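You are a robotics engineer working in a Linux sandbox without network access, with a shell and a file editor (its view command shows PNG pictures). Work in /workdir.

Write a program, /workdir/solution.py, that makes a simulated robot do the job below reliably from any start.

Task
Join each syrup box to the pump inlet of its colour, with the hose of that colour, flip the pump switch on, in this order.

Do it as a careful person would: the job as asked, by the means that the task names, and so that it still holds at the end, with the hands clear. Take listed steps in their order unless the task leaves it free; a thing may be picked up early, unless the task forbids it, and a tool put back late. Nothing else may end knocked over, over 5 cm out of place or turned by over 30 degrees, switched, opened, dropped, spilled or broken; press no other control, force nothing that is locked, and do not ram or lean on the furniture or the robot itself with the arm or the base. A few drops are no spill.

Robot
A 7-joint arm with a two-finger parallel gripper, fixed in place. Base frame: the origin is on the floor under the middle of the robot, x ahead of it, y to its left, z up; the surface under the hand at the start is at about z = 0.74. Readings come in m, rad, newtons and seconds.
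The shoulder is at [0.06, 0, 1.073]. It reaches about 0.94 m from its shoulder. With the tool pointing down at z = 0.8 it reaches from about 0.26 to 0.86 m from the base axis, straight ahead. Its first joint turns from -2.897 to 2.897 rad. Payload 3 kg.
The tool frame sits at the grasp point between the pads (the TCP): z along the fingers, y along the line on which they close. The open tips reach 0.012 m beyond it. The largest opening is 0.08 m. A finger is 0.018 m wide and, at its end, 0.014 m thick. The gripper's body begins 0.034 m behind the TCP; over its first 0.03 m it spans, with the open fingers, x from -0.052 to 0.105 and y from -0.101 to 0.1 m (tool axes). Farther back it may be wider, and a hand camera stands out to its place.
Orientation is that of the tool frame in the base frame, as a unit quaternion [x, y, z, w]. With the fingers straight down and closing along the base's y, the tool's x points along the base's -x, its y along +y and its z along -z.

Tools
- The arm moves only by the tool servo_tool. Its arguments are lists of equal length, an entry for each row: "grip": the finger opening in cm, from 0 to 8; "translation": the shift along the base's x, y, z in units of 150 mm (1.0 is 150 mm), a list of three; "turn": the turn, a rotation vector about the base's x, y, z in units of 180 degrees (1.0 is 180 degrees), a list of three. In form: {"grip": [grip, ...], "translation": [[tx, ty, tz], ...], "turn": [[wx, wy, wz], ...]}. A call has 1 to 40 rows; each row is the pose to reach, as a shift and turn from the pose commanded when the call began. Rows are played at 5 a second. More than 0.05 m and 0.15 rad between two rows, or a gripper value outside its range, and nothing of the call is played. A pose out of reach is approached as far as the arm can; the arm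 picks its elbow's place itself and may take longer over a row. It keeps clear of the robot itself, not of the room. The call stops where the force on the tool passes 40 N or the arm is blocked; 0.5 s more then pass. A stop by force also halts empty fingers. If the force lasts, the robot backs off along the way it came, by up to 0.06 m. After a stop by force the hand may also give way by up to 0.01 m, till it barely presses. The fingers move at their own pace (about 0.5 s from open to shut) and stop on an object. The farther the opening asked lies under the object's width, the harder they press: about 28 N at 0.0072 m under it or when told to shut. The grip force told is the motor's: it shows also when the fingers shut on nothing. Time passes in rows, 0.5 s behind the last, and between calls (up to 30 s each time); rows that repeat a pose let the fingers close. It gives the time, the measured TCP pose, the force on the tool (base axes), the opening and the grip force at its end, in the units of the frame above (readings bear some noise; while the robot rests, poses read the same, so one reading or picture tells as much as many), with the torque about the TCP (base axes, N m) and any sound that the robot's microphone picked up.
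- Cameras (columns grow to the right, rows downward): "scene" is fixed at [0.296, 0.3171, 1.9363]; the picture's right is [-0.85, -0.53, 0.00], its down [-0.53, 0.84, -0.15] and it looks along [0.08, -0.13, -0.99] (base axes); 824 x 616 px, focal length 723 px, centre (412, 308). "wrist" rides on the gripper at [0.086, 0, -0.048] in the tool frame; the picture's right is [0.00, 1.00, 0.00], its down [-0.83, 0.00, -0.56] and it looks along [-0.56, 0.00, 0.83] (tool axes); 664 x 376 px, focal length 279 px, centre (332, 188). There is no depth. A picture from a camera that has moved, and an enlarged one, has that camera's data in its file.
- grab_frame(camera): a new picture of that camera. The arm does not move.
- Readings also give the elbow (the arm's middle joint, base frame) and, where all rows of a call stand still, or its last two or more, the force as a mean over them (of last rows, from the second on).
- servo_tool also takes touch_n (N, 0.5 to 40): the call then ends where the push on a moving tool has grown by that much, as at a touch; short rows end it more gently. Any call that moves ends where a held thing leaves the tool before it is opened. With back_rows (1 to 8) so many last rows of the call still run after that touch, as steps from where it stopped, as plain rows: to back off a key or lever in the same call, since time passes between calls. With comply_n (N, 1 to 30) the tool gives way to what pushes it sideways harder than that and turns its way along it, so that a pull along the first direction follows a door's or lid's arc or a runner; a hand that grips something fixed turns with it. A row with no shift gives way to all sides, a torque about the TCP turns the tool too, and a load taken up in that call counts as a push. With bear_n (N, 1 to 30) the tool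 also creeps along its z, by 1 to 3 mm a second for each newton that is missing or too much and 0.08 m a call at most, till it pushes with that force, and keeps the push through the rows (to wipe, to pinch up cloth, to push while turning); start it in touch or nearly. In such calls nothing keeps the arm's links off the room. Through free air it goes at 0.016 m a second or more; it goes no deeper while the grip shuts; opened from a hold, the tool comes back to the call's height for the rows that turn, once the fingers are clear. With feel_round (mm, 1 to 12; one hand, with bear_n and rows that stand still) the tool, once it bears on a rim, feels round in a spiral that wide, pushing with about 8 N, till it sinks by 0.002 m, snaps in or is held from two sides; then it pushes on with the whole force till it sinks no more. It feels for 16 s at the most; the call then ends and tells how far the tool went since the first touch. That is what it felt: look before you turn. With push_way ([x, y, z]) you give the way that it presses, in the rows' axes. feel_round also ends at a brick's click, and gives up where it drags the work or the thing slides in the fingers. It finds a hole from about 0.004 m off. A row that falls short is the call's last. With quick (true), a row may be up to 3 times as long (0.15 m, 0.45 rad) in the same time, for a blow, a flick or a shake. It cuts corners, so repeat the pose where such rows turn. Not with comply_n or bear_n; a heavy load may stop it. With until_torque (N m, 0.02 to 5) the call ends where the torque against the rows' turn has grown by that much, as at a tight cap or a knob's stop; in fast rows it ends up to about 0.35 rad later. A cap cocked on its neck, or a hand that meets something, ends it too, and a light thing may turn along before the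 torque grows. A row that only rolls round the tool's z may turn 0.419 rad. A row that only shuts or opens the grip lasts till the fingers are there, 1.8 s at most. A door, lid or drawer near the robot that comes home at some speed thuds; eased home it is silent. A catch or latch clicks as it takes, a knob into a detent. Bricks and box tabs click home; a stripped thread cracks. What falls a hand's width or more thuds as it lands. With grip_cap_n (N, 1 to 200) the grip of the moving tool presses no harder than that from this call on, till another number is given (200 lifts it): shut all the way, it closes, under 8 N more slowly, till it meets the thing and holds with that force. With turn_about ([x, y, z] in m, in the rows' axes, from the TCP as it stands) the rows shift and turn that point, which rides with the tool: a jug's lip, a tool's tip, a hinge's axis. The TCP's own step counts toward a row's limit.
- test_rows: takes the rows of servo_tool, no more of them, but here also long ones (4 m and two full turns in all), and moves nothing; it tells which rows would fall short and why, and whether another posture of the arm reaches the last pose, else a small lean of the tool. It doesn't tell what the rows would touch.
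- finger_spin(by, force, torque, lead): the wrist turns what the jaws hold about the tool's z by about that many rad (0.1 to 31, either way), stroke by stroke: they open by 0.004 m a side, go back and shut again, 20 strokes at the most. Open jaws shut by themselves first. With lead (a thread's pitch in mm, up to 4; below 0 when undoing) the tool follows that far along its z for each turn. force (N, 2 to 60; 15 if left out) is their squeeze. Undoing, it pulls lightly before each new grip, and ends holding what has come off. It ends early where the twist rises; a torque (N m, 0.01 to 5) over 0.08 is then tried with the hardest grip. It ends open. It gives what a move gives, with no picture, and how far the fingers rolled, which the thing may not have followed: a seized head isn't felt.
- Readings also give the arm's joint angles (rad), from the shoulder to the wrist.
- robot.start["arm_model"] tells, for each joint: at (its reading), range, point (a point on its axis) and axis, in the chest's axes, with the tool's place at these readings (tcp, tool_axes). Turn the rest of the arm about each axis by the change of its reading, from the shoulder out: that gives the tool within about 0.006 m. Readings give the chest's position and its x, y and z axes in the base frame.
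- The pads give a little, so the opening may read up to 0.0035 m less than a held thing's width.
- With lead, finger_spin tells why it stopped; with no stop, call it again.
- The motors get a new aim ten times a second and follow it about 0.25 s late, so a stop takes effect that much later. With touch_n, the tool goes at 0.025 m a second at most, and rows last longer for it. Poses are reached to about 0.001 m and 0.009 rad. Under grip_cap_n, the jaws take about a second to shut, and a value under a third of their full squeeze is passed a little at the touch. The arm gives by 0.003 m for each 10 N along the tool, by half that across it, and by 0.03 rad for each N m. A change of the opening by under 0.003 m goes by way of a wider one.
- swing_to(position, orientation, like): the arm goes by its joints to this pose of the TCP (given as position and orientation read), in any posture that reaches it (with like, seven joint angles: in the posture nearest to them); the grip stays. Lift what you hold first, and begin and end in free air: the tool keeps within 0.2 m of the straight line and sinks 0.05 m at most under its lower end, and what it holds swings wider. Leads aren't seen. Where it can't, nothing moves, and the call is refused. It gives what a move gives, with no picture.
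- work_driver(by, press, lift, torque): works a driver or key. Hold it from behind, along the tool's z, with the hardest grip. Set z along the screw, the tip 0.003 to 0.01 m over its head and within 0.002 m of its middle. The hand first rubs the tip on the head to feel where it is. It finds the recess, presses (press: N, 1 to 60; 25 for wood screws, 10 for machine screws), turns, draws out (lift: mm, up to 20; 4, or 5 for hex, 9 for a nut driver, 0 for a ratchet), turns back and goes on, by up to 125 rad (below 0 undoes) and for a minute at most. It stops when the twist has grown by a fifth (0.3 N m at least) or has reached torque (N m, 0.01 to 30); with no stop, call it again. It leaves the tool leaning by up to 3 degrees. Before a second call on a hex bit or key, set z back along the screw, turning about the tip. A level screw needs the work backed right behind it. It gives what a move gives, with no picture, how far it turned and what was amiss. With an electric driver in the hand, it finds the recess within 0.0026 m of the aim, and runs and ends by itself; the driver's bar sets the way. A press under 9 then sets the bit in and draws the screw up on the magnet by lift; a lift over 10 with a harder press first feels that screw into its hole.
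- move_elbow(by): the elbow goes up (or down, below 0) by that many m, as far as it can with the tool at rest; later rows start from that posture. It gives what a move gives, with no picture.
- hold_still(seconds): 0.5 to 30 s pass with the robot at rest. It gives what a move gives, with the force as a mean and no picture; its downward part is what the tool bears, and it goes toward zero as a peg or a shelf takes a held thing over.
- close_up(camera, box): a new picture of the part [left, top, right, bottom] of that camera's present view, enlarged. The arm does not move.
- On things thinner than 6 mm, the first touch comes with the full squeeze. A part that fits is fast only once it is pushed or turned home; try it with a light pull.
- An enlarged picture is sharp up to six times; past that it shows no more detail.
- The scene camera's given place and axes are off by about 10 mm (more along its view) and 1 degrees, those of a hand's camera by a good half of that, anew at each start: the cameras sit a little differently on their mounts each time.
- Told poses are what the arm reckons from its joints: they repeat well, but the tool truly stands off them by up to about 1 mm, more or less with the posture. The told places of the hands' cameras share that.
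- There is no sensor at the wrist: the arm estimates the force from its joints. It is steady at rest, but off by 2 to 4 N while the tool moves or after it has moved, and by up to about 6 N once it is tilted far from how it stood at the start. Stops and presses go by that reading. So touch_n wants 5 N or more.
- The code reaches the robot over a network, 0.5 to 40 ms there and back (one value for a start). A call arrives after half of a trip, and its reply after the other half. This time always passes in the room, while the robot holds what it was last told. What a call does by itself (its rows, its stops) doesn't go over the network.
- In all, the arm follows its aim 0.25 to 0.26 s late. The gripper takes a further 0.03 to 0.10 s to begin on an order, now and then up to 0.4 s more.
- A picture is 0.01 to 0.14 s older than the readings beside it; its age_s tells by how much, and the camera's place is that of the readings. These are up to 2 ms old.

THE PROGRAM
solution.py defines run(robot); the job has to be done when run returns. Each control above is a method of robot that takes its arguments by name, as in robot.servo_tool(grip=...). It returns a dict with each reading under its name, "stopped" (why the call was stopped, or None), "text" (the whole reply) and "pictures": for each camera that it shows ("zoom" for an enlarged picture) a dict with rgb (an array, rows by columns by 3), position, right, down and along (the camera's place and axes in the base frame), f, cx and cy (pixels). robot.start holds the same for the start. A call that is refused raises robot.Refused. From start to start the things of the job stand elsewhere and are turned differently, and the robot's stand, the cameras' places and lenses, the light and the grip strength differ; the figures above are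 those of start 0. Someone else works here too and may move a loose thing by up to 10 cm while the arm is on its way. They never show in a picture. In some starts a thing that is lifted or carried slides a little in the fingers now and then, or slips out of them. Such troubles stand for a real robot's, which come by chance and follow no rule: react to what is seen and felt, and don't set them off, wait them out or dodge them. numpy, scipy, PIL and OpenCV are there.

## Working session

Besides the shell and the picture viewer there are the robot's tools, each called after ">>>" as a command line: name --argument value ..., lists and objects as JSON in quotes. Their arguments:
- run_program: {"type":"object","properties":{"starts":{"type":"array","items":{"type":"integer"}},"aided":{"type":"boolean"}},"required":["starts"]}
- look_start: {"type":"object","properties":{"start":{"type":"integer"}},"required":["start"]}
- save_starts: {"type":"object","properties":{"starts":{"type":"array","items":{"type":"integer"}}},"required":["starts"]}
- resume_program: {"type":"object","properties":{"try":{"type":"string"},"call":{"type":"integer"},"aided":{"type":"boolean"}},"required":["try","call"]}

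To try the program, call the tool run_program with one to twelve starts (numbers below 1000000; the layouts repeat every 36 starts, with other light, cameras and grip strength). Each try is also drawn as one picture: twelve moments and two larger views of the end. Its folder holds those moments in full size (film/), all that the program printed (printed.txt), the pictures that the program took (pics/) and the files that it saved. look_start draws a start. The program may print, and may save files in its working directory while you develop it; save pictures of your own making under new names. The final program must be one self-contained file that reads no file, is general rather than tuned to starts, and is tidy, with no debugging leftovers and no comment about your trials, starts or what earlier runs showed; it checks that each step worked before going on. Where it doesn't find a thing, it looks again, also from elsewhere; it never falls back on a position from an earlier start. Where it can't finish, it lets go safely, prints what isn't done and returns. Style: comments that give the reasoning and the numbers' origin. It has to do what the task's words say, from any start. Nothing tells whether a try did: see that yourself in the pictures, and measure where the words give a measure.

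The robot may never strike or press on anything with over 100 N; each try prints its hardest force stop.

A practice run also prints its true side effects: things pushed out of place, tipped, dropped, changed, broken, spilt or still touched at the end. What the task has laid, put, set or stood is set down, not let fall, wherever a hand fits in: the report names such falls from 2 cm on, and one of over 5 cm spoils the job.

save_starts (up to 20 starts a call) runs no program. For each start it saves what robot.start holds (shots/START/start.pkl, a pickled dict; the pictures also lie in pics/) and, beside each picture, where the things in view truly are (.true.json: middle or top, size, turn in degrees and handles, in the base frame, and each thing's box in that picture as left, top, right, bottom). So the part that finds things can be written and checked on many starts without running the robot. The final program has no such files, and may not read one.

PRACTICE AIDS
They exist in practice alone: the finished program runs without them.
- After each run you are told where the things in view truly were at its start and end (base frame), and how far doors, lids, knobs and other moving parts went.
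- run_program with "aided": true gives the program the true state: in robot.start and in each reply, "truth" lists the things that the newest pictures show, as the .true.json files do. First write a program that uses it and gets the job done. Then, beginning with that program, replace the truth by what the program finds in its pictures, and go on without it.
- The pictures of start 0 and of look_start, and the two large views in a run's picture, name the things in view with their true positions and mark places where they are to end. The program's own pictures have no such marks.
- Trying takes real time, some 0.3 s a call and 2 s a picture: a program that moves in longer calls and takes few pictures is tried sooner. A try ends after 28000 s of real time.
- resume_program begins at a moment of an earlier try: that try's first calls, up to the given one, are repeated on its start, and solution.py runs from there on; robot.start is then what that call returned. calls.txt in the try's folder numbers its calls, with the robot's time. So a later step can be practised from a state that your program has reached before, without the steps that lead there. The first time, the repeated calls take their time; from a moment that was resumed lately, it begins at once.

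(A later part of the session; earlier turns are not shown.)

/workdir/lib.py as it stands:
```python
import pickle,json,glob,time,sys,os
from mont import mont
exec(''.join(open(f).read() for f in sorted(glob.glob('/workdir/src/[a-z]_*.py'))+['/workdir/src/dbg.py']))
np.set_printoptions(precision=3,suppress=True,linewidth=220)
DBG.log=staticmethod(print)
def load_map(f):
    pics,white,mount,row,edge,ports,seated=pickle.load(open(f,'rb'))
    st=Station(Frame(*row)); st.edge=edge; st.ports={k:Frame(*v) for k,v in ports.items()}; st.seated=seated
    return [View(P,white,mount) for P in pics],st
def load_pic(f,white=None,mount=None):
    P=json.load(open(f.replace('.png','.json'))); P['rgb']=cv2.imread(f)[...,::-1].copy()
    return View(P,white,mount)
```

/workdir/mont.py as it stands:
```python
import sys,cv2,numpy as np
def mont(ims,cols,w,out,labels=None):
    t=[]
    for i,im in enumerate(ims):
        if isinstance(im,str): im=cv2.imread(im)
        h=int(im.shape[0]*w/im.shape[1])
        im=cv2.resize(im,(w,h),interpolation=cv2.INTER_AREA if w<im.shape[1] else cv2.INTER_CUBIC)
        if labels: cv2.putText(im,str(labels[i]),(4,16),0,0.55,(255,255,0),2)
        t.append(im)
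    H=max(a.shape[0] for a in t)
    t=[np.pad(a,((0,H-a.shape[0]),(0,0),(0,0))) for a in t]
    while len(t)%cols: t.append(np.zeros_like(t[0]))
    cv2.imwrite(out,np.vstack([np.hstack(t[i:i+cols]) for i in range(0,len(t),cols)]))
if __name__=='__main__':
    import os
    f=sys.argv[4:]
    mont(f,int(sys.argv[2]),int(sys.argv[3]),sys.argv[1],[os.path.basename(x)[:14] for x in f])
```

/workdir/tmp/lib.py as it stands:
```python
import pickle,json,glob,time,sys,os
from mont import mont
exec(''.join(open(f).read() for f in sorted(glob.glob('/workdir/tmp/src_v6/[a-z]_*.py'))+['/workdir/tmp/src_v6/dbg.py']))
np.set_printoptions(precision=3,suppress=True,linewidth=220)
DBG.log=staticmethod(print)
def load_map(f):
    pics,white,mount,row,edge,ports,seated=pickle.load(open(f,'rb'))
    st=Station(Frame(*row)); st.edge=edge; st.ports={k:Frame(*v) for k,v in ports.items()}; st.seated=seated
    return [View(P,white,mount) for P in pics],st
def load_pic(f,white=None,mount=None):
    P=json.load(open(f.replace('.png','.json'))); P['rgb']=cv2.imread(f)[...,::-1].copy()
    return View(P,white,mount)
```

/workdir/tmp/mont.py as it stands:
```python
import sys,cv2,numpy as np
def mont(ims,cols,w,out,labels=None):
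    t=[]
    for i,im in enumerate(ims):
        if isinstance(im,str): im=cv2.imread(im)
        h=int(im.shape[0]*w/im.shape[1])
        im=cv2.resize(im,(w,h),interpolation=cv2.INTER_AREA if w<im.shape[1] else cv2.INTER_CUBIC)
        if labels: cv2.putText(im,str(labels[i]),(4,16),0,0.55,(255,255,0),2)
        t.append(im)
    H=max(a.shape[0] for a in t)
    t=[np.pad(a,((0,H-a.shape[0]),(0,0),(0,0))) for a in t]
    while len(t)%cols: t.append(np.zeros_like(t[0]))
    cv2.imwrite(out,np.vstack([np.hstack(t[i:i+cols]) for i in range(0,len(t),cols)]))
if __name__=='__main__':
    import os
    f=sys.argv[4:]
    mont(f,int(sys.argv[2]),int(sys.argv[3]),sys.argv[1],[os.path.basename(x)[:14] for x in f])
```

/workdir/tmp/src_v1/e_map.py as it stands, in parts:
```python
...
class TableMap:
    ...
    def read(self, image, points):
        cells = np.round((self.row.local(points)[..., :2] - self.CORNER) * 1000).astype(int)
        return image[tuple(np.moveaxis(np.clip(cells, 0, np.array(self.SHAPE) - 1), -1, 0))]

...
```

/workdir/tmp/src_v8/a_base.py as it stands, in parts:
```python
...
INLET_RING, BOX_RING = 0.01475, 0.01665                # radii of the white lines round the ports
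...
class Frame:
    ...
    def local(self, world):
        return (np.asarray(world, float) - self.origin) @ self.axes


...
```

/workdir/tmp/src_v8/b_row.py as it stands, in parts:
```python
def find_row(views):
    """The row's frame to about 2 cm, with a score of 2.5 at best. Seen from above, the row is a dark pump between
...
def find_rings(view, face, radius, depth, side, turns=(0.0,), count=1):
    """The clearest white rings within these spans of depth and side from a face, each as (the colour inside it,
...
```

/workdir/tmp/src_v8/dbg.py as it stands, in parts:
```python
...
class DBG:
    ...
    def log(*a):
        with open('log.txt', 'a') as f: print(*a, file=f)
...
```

View /workdir/tmp/m.png

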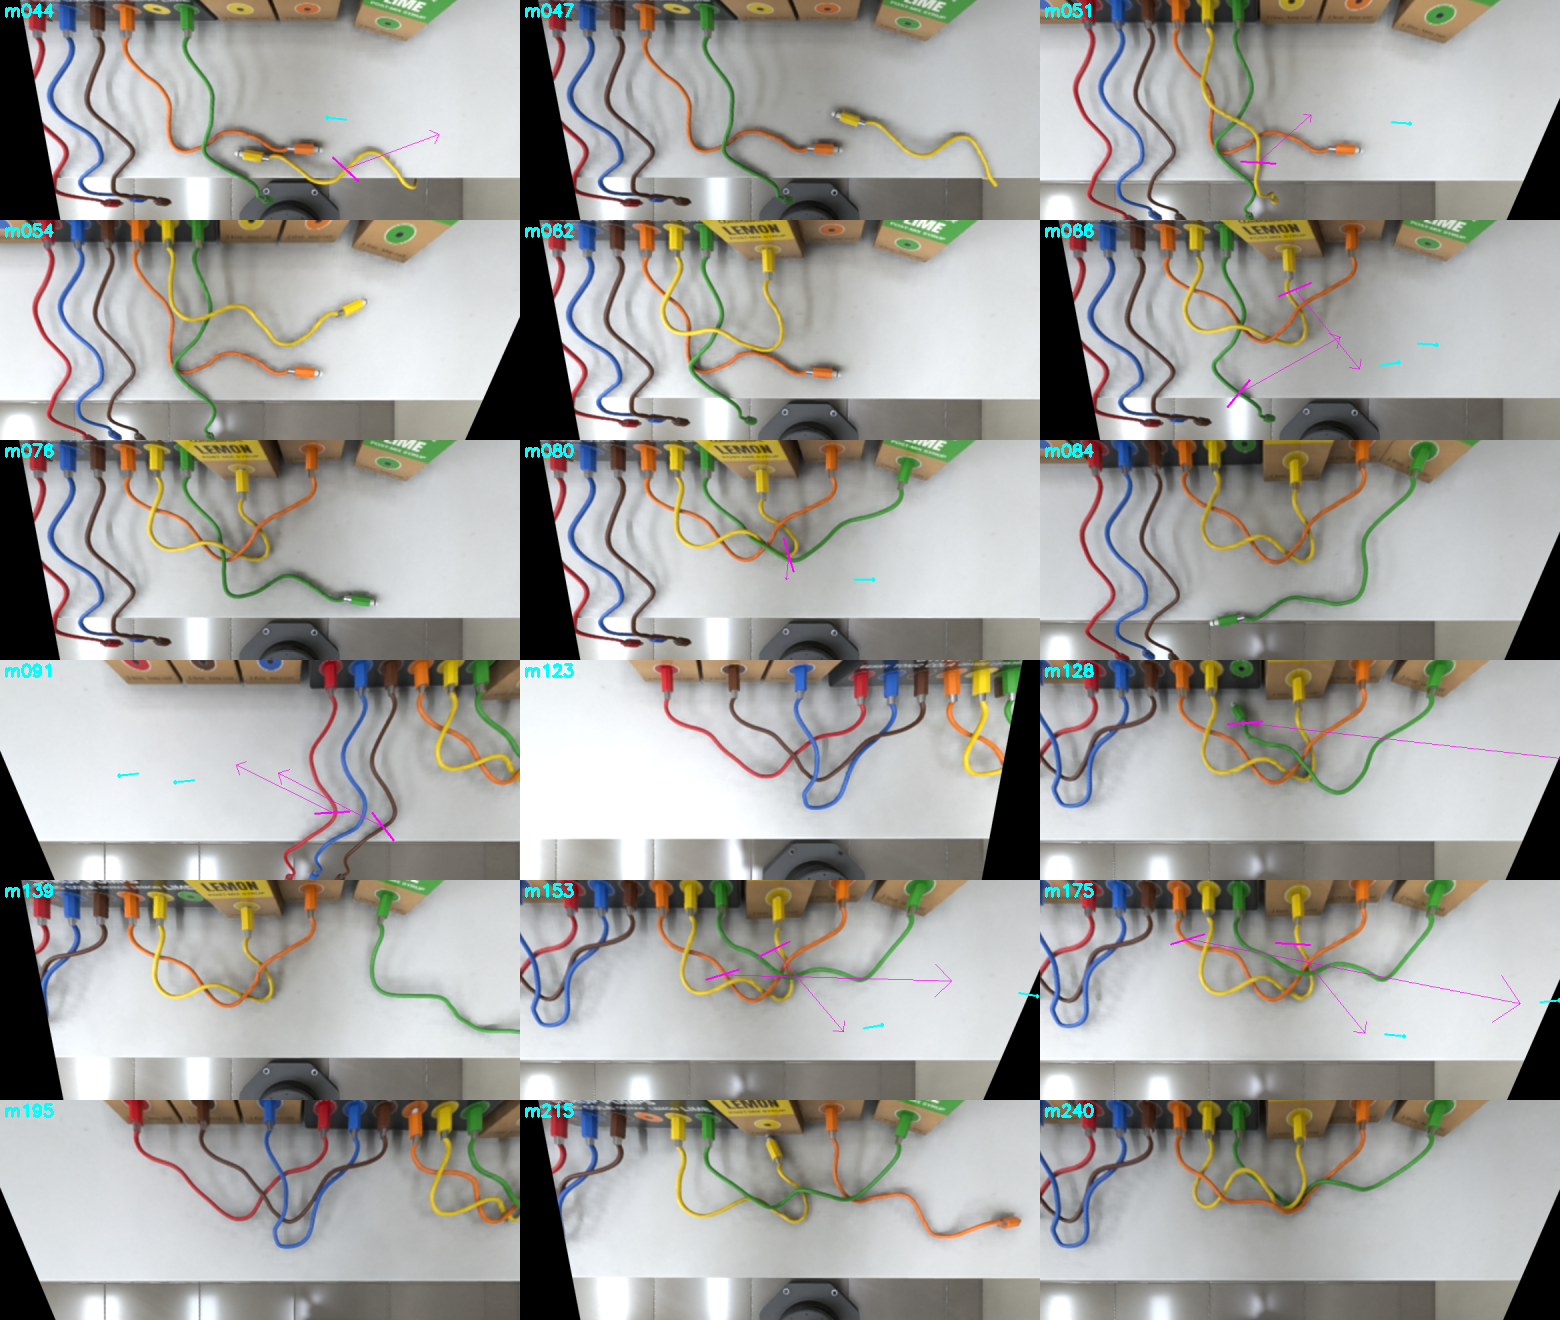

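```bash
cd /workdir && python3 mont.py tmp/m.png 2 752 runs/039_start60/f055.jpg runs/039_start60/f001.jpg runs/039_start67/f005.jpg runs/039_start61/f024.jpg && python3 mont.py tmp/b.png 6 250 runs/039_start60/h05[6-9]*.png runs/039_start60/h00[2-5]*.png runs/039_start67/h00[6-8]*.png runs/039_start60/h06[45]*.png runs/039_start61/h02[5-7]*.png && python3 -c "
import cv2,numpy as np
a,b=cv2.imread('tmp/m.png'),cv2.imread('tmp/b.png'); cv2.imwrite('tmp/m.png',np.vstack([a[:,:1500],b]))"; awk '/^JOIN/{n++} n==1' runs/039_start60/log.txt | sed 's/ q \[[^]]*\]//' | grep -v '^swing\|^box\|^burden' | cut -c1-130 | head -42
```

```text
JOIN ('yellow', 'inlet')
  t40.3 [0.5546, -0.1091, 0.9498] [-0.2, 10.1, 0.2] F [2.1, -0.7, -1.6] w 0.0261   
  t43.5 [0.4711, 0.1256, 0.9397] [88.1, 19.9, -0.2] F [2.1, -0.4, -1.6] w 0.0261   
  t44.6 [0.4708, 0.1251, 0.8705] [87.9, 20.0, -0.1] F [1.6, -1.2, 0.8] w 0.0261   
  t45.7 [0.4715, 0.1243, 0.8006] [87.8, 20.0, -0.1] F [1.0, 0.6, -1.1] w 0.0261   
fit yellow [0.4699 0.1365 0.7464] [83.2  0.2] agree 38.0
  t46.5 [0.4678, 0.1237, 0.7759] [83.2, 20.2, -0.2] F [1.1, 1.1, 0.9] w 0.0261   
  t48.4 [0.4683, 0.124, 0.7552] [83.3, 20.0, -0.2] F [0.7, 0.1, 0.4] w 0.0261   
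  t49.3 [0.4683, 0.124, 0.7551] [83.3, 20.0, -0.2] F [0.9, 0.6, 0.3] w 0.0152   
  t50.9 [0.4676, 0.124, 0.8353] [83.4, 20.0, -0.1] F [4.2, 0.1, -1.0] w 0.0152   
  t53.8 [0.5998, 0.0905, 0.8455] [-0.0, 20.0, -0.1] F [0.7, 0.7, -1.3] w 0.0152   
aim ('yellow', 'inlet') 42 [-5.4  0.5  2.5] 31
  t55.8 [0.6242, 0.091, 0.796] [-0.0, 20.0, -0.1] F [1.6, -1.2, 2.0] w 0.0152   
  t57.7 [0.6359, 0.0909, 0.796] [-0.0, 20.0, -0.1] F [0.1, 0.6, 0.9] w 0.0152   
  t58.4 [0.6364, 0.0909, 0.7958] [-0.0, 19.9, -0.1] F [-5.0, -0.2, 0.3] w 0.0152   
  t59.1 [0.6366, 0.0908, 0.7957] [-0.0, 19.7, -0.1] F [-12.8, 0.1, 2.0] w 0.0152   
  t59.8 [0.6372, 0.0913, 0.7944] [-0.0, 19.6, -0.1] F [-13.8, -1.9, 1.9] w 0.0152   
  t60.5 [0.6376, 0.0913, 0.7937] [-0.0, 19.3, -0.1] F [-18.9, -1.3, -0.1] w 0.0152   
FEEL
  t62.0 [0.6281, 0.0913, 0.7962] [-0.1, 20.0, -0.1] F [0.6, -0.1, 0.2] w 0.0149   
  t80.3 [0.6468, 0.0866, 0.7901] [-0.6, 20.2, -1.6] F [-0.2, -0.4, 0.5] w 0.0152 stopped in row 4: it sank and bears again, or is 
  t82.0 [0.6366, 0.0863, 0.7898] [-0.8, 20.2, -1.6] F [0.5, -1.8, 1.5] w 0.0152   
  t82.7 [0.6385, 0.0859, 0.7899] [-0.6, 20.2, -1.6] F [0.1, -1.0, -1.2] w 0.0152   
  t83.4 [0.6408, 0.0862, 0.7898] [-0.6, 20.2, -1.6] F [0.5, 0.2, -0.5] w 0.0152   
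  t84.1 [0.643, 0.0865, 0.7897] [-0.6, 20.2, -1.6] F [-0.9, -0.6, -1.9] w 0.0152   
  t84.8 [0.6444, 0.086, 0.79] [-0.6, 20.2, -1.6] F [0.8, 0.2, -0.9] w 0.0152   
  t85.5 [0.6464, 0.0865, 0.7897] [-0.6, 20.2, -1.6] F [0.5, 0.5, -0.1] w 0.0152   
  t86.2 [0.6468, 0.0865, 0.7898] [-0.8, 20.2, -1.6] F [-6.8, -1.6, 2.3] w 0.0152   
  t87.0 [0.6475, 0.0863, 0.7891] [-0.8, 20.0, -1.6] F [-8.8, 0.3, 0.4] w 0.0152   
  t87.7 [0.6484, 0.0862, 0.7882] [-0.8, 20.0, -1.6] F [-9.1, 1.0, 0.0] w 0.0152   
  t88.4 [0.6502, 0.0864, 0.7871] [-0.7, 19.8, -1.5] F [-12.3, -1.6, -3.3] w 0.0152   
  t89.1 [0.6514, 0.0863, 0.7863] [-0.7, 19.7, -1.5] F [-13.6, -0.8, -6.0] w 0.0152   
  t90.8 [0.6271, 0.0859, 0.7864] [-0.7, 19.7, -1.3] F [0.3, 0.4, 1.6] w 0.0152   
TROUBLE the plug did not latch
  t92.1 [0.6255, 0.0855, 0.8351] [-0.7, 19.7, -1.4] F [-0.5, 0.7, -0.5] w 0.0152   
  t93.2 [0.5855, 0.0905, 0.8155] [-0.2, 20.1, -0.1] F [0.3, 1.0, -0.2] w 0.0152   
  t94.1 [0.5851, 0.0903, 0.777] [-0.1, 20.1, -0.1] F [1.6, -1.1, 3.3] w 0.0152   
  t96.0 [0.5855, 0.0908, 0.7573] [-0.2, 20.1, -0.1] F [1.4, 2.1, 5.1] w 0.0149   
  t97.7 [0.5854, 0.091, 0.757] [-0.1, 20.1, -0.1] F [-1.1, 1.7, -1.4] w 0.0257   
  t98.6 [0.5858, 0.0909, 0.7725] [-0.1, 20.1, 0.0] F [1.2, -0.9, 0.6] w 0.0257   
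  t99.5 [0.5858, 0.0909, 0.7725] [-0.1, 20.1, 0.0] F [0.9, -0.5, 1.1] w 0.0597   
  t106.7 [0.5858, 0.0909, 0.94] [-0.1, 20.1, 0.0] F [0.8, 0.1, 1.6] w 0.0597   
```

View /workdir/tmp/m.png

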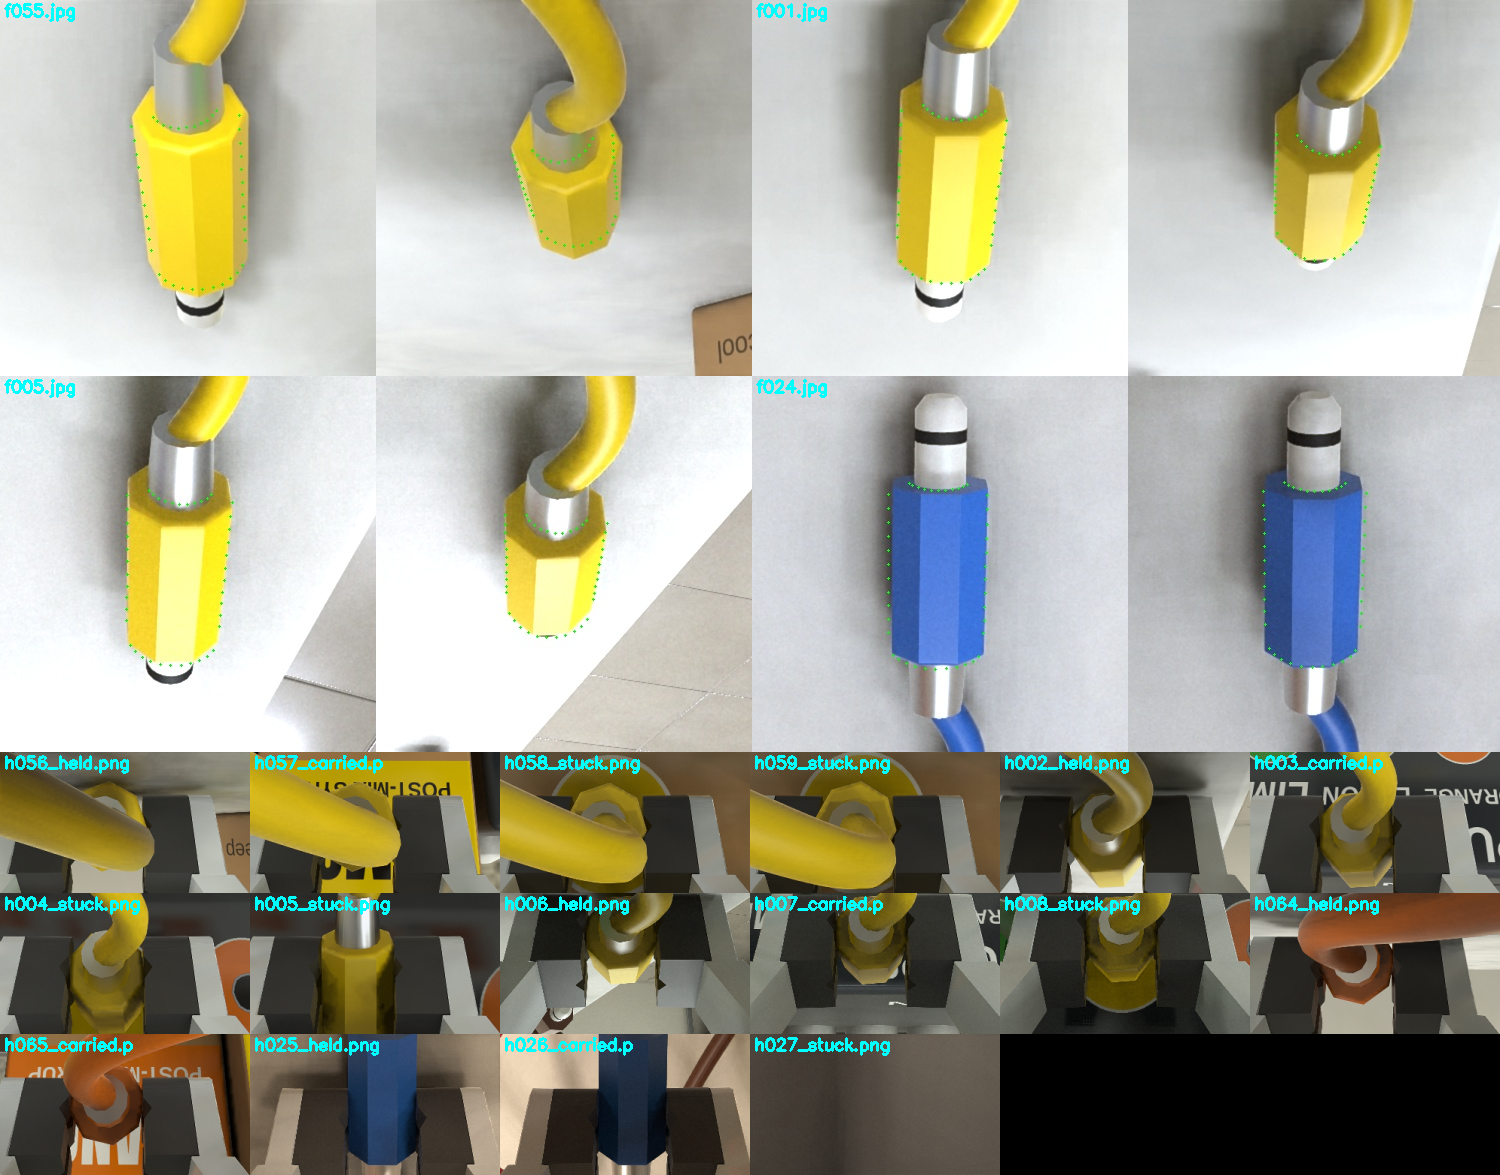

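```bash
cd /workdir && python3 - <<'EOF'
import glob,re,numpy as np
A={'inlet':[],'box':[]}
for d in sorted(glob.glob('runs/03[159]_start*')):
    L=open(d+'/log.txt').read().split('\n')
    for i,l in enumerate(L):
        if l.startswith('aim '):
            k='inlet' if 'inlet' in l else 'box'; n=int(re.search(r'\) (\d+) ',l).group(1)); x=np.array(re.search(r'\[([^\]]*)\]',l).group(1).split(),float); ag=int(l.split()[-1])
            res=''
            for m in L[i+1:]:
                if m.startswith('MAP'): break
                if m.startswith('FEEL'): res+='F'
                if m.startswith('TROUBLE'): res+=' '+m[8:]
            A[k].append([n,*x,ag])
            if res[:1]=='F' or abs(x).max()>2.3: print(d[5:],l,res)
for k,v in A.items(): print(k,len(v)); print(np.percentile(v,[2,10,50,90,98],axis=0).round(1))
EOF
awk '$2>49 && $2<57' runs/039_start60/calls.txt; ls runs/039_start60/pics | grep png | head -30 | tr '\n' ' '
cat > t_cal.py <<'EOF'
from lib import *
d='runs/039_start64'
views,st=load_map(sorted(glob.glob(d+'/d*_map.pkl'))[0]); white=views[0].white
row=find_row([load_pic(d+'/pics/000_scene.png'),load_pic(d+'/pics/000_wrist.png')]); print(row[0],row[1].origin,row[1].yaw); row=row[1]
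fs=sorted(glob.glob(d+'/pics/*zoom.png'))[:12]
for f in fs:
    v=load_pic(f,white)
    print(f[-12:],[(c,np.round(row.local(fr.origin)[:2]*1e3).tolist(),len(p)) for c,fr,p in find_rings(v,row,INLET_RING,(-0.05,0.05),(-0.15,0.15),count=6)])
mont(fs[:8],4,380,'tmp/m.png')
EOF
python3 t_cal.py
```

```text
031_start50 aim ('yellow', 'inlet') 41 [-3.4  0.1  1.3] 24 
031_start58 aim ('red', 'box') 56 [ 2.7 -0.3 -0.5] 44 
035_start147 aim ('red', 'box') 46 [ 2.6 -0.5 -0.9] 41 
035_start48 aim ('yellow', 'inlet') 43 [-4.2 -0.9  1.3] 33 
035_start48 aim ('red', 'box') 43 [ 0.8 -0.2 -0.6] 42 F
035_start49 aim ('orange', 'box') 28 [ 0.3  0.5 -0.2] 24 F the plug did not latch
035_start53 aim ('brown', 'box') 60 [ 3.1 -1.2 -1.3] 61 
035_start53 aim ('blue', 'box') 60 [ 3.  -0.4 -2. ] 61 
035_start55 aim ('green', 'box') 60 [ 2.4  0.1 -0.5] 62 F the plug did not latch
035_start55 aim ('blue', 'box') 37 [-3.5 -0.3  1.3] 30 
035_start57 aim ('red', 'box') 60 [ 2.5 -0.7 -0.7] 51 
039_start60 aim ('yellow', 'inlet') 42 [-5.4  0.5  2.5] 31 F the plug did not latch
039_start60 aim ('yellow', 'box') 60 [ 1.2 -0.3 -0.2] 62 F the plug did not latch
039_start60 aim ('green', 'inlet') 55 [-0.5 -9.4 -1.3] 39 F
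039_start60 aim ('green', 'inlet') 41 [-9.8 -5.4  0.2] 38 
039_start60 aim ('yellow', 'box') 60 [ 1.1 -0.3 -0.3] 62 F
039_start60 aim ('orange', 'inlet') 60 [-10.4  -0.5  -0.2] 55 
039_start63 aim ('blue', 'box') 60 [ 2.5 -0.3 -0.9] 62 
039_start64 aim ('blue', 'box') 45 [ 3.6 -0.7  0.7] 41 
039_start64 aim ('brown', 'box') 53 [ 3.3 -0.2  0.7] 39 
039_start67 aim ('yellow', 'inlet') 41 [-7.1  0.4  2.5] 27 F
039_start67 aim ('yellow', 'box') 60 [ 2.9  0.8 -0.6] 62 
039_start67 aim ('red', 'box') 55 [ 3.7  1.  -0.6] 45 
inlet 80
[[30.  -8.2 -3.2 -1.  27.6]
 [37.  -1.7 -0.6 -0.4 31. ]
 [41.  -0.1 -0.1  0.1 35.5]
 [49.2  0.1  0.3  0.6 43.1]
 [60.   0.3  0.5  1.9 57.9]]
box 151
[[34.   0.  -0.9 -1.6 32. ]
 [39.   0.5 -0.5 -1.  37. ]
 [60.   1.5 -0.1 -0.5 50. ]
 [60.   2.3  0.5  0.1 62. ]
 [60.   3.1  0.7  0.8 62. ]]
39 49.3 s servo_tool
40 49.3 s close_up
41 50.9 s servo_tool
42 53.8 s swing_to
43 53.8 s close_up
44 53.8 s close_up
45 55.8 s servo_tool
000_scene.png 000_wrist.png 004_wrist.png 005_zoom.png 007_zoom.png 010_zoom.png 013_zoom.png 017_zoom.png 019_zoom.png 031_zoom.png 033_wrist.png 035_wrist.png 038_zoom.png 041_zoom.png 044_zoom.png 048_zoom.png 052_zoom.png 053_zoom.png 061_zoom.png 077_zoom.png 085_wrist.png 086_zoom.png 092_wrist.png 093_wrist.png 094_zoom.png 096_wrist.png 098_wrist.png 1003_wrist.png 1005_wrist.png 1007_wrist.png 1.9182308 [0.63 0.2  0.  ] -0.03490658503988659
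005_zoom.png [('red', [-10.0, 99.0], 60), ('brown', [-8.0, 26.0], 60), ('blue', [-8.0, 63.0], 60), ('orange', [-6.0, -12.0], 60), ('yellow', [-6.0, -49.0], 60), ('green', [-4.0, -85.0], 60)]
007_zoom.png [('yellow', [-10.0, -52.0], 60), ('blue', [-14.0, 59.0], 60), ('orange', [-12.0, -16.0], 60), ('brown', [-12.0, 23.0], 60), ('green', [-10.0, -91.0], 60), ('blue', [24.0, 75.0], 27)]
010_zoom.png [('yellow', [2.0, -150.0], 60), ('red', [-6.0, 101.0], 60), ('brown', [-4.0, 27.0], 60), ('blue', [-6.0, 65.0], 60), ('orange', [-4.0, -9.0], 60), ('yellow', [-2.0, -46.0], 60)]
013_zoom.png [('yellow', [-10.0, -144.0], 44), ('red', [-12.0, 96.0], 60), ('blue', [22.0, 93.0], 36), ('blue', [-12.0, 60.0], 59), ('brown', [-12.0, 24.0], 60), (None, [24.0, 6.0], 32)]
019_zoom.png [('red', [-10.0, 102.0], 60), ('brown', [-8.0, 27.0], 60), ('yellow', [-6.0, -46.0], 60), ('blue', [-10.0, 65.0], 60), ('orange', [-6.0, -9.0], 60), ('yellow', [-4.0, -149.0], 44)]
021_zoom.png [('blue', [-14.0, 60.0], 60), ('orange', [-12.0, -15.0], 60), ('brown', [-12.0, 23.0], 60), ('yellow', [-10.0, -51.0], 60), ('red', [-14.0, 99.0], 60), ('green', [-10.0, -90.0], 60)]
024_zoom.png [('yellow', [2.0, -148.0], 60), ('red', [-6.0, 104.0], 60), ('brown', [-4.0, 29.0], 60), ('blue', [-6.0, 66.0], 60), ('orange', [-2.0, -9.0], 60), ('green', [0.0, -81.0], 49)]
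027_zoom.png [('yellow', [-10.0, -141.0], 46), ('blue', [-12.0, 63.0], 60), ('red', [-14.0, 99.0], 60), ('blue', [22.0, 47.0], 39), ('orange', [-10.0, -10.0], 60), ('brown', [-12.0, 26.0], 60)]
033_zoom.png [('red', [-10.0, 98.0], 60), ('blue', [-8.0, 62.0], 60), ('brown', [-8.0, 23.0], 60), ('orange', [-6.0, -13.0], 60), ('yellow', [-6.0, -51.0], 60), ('green', [-4.0, -88.0], 60)]
035_zoom.png [('yellow', [-10.0, -55.0], 60), ('brown', [-12.0, 20.0], 60), ('orange', [-12.0, -19.0], 60), ('green', [-10.0, -94.0], 60), ('blue', [-12.0, 60.0], 34), ('blue', [24.0, 48.0], 21)]
038_zoom.png [('red', [-6.0, 99.0], 60), ('brown', [-4.0, 24.0], 60), ('blue', [-6.0, 62.0], 60), ('yellow', [-2.0, -49.0], 60), ('orange', [-2.0, -13.0], 60), ('green', [0.0, -87.0], 60)]
041_zoom.png [('yellow', [-10.0, -150.0], 36), ('red', [-12.0, 93.0], 60), ('blue', [-12.0, 57.0], 60), ('brown', [-10.0, 20.0], 60), ('blue', [22.0, 96.0], 35), ('yellow', [-10.0, -52.0], 60)]
```

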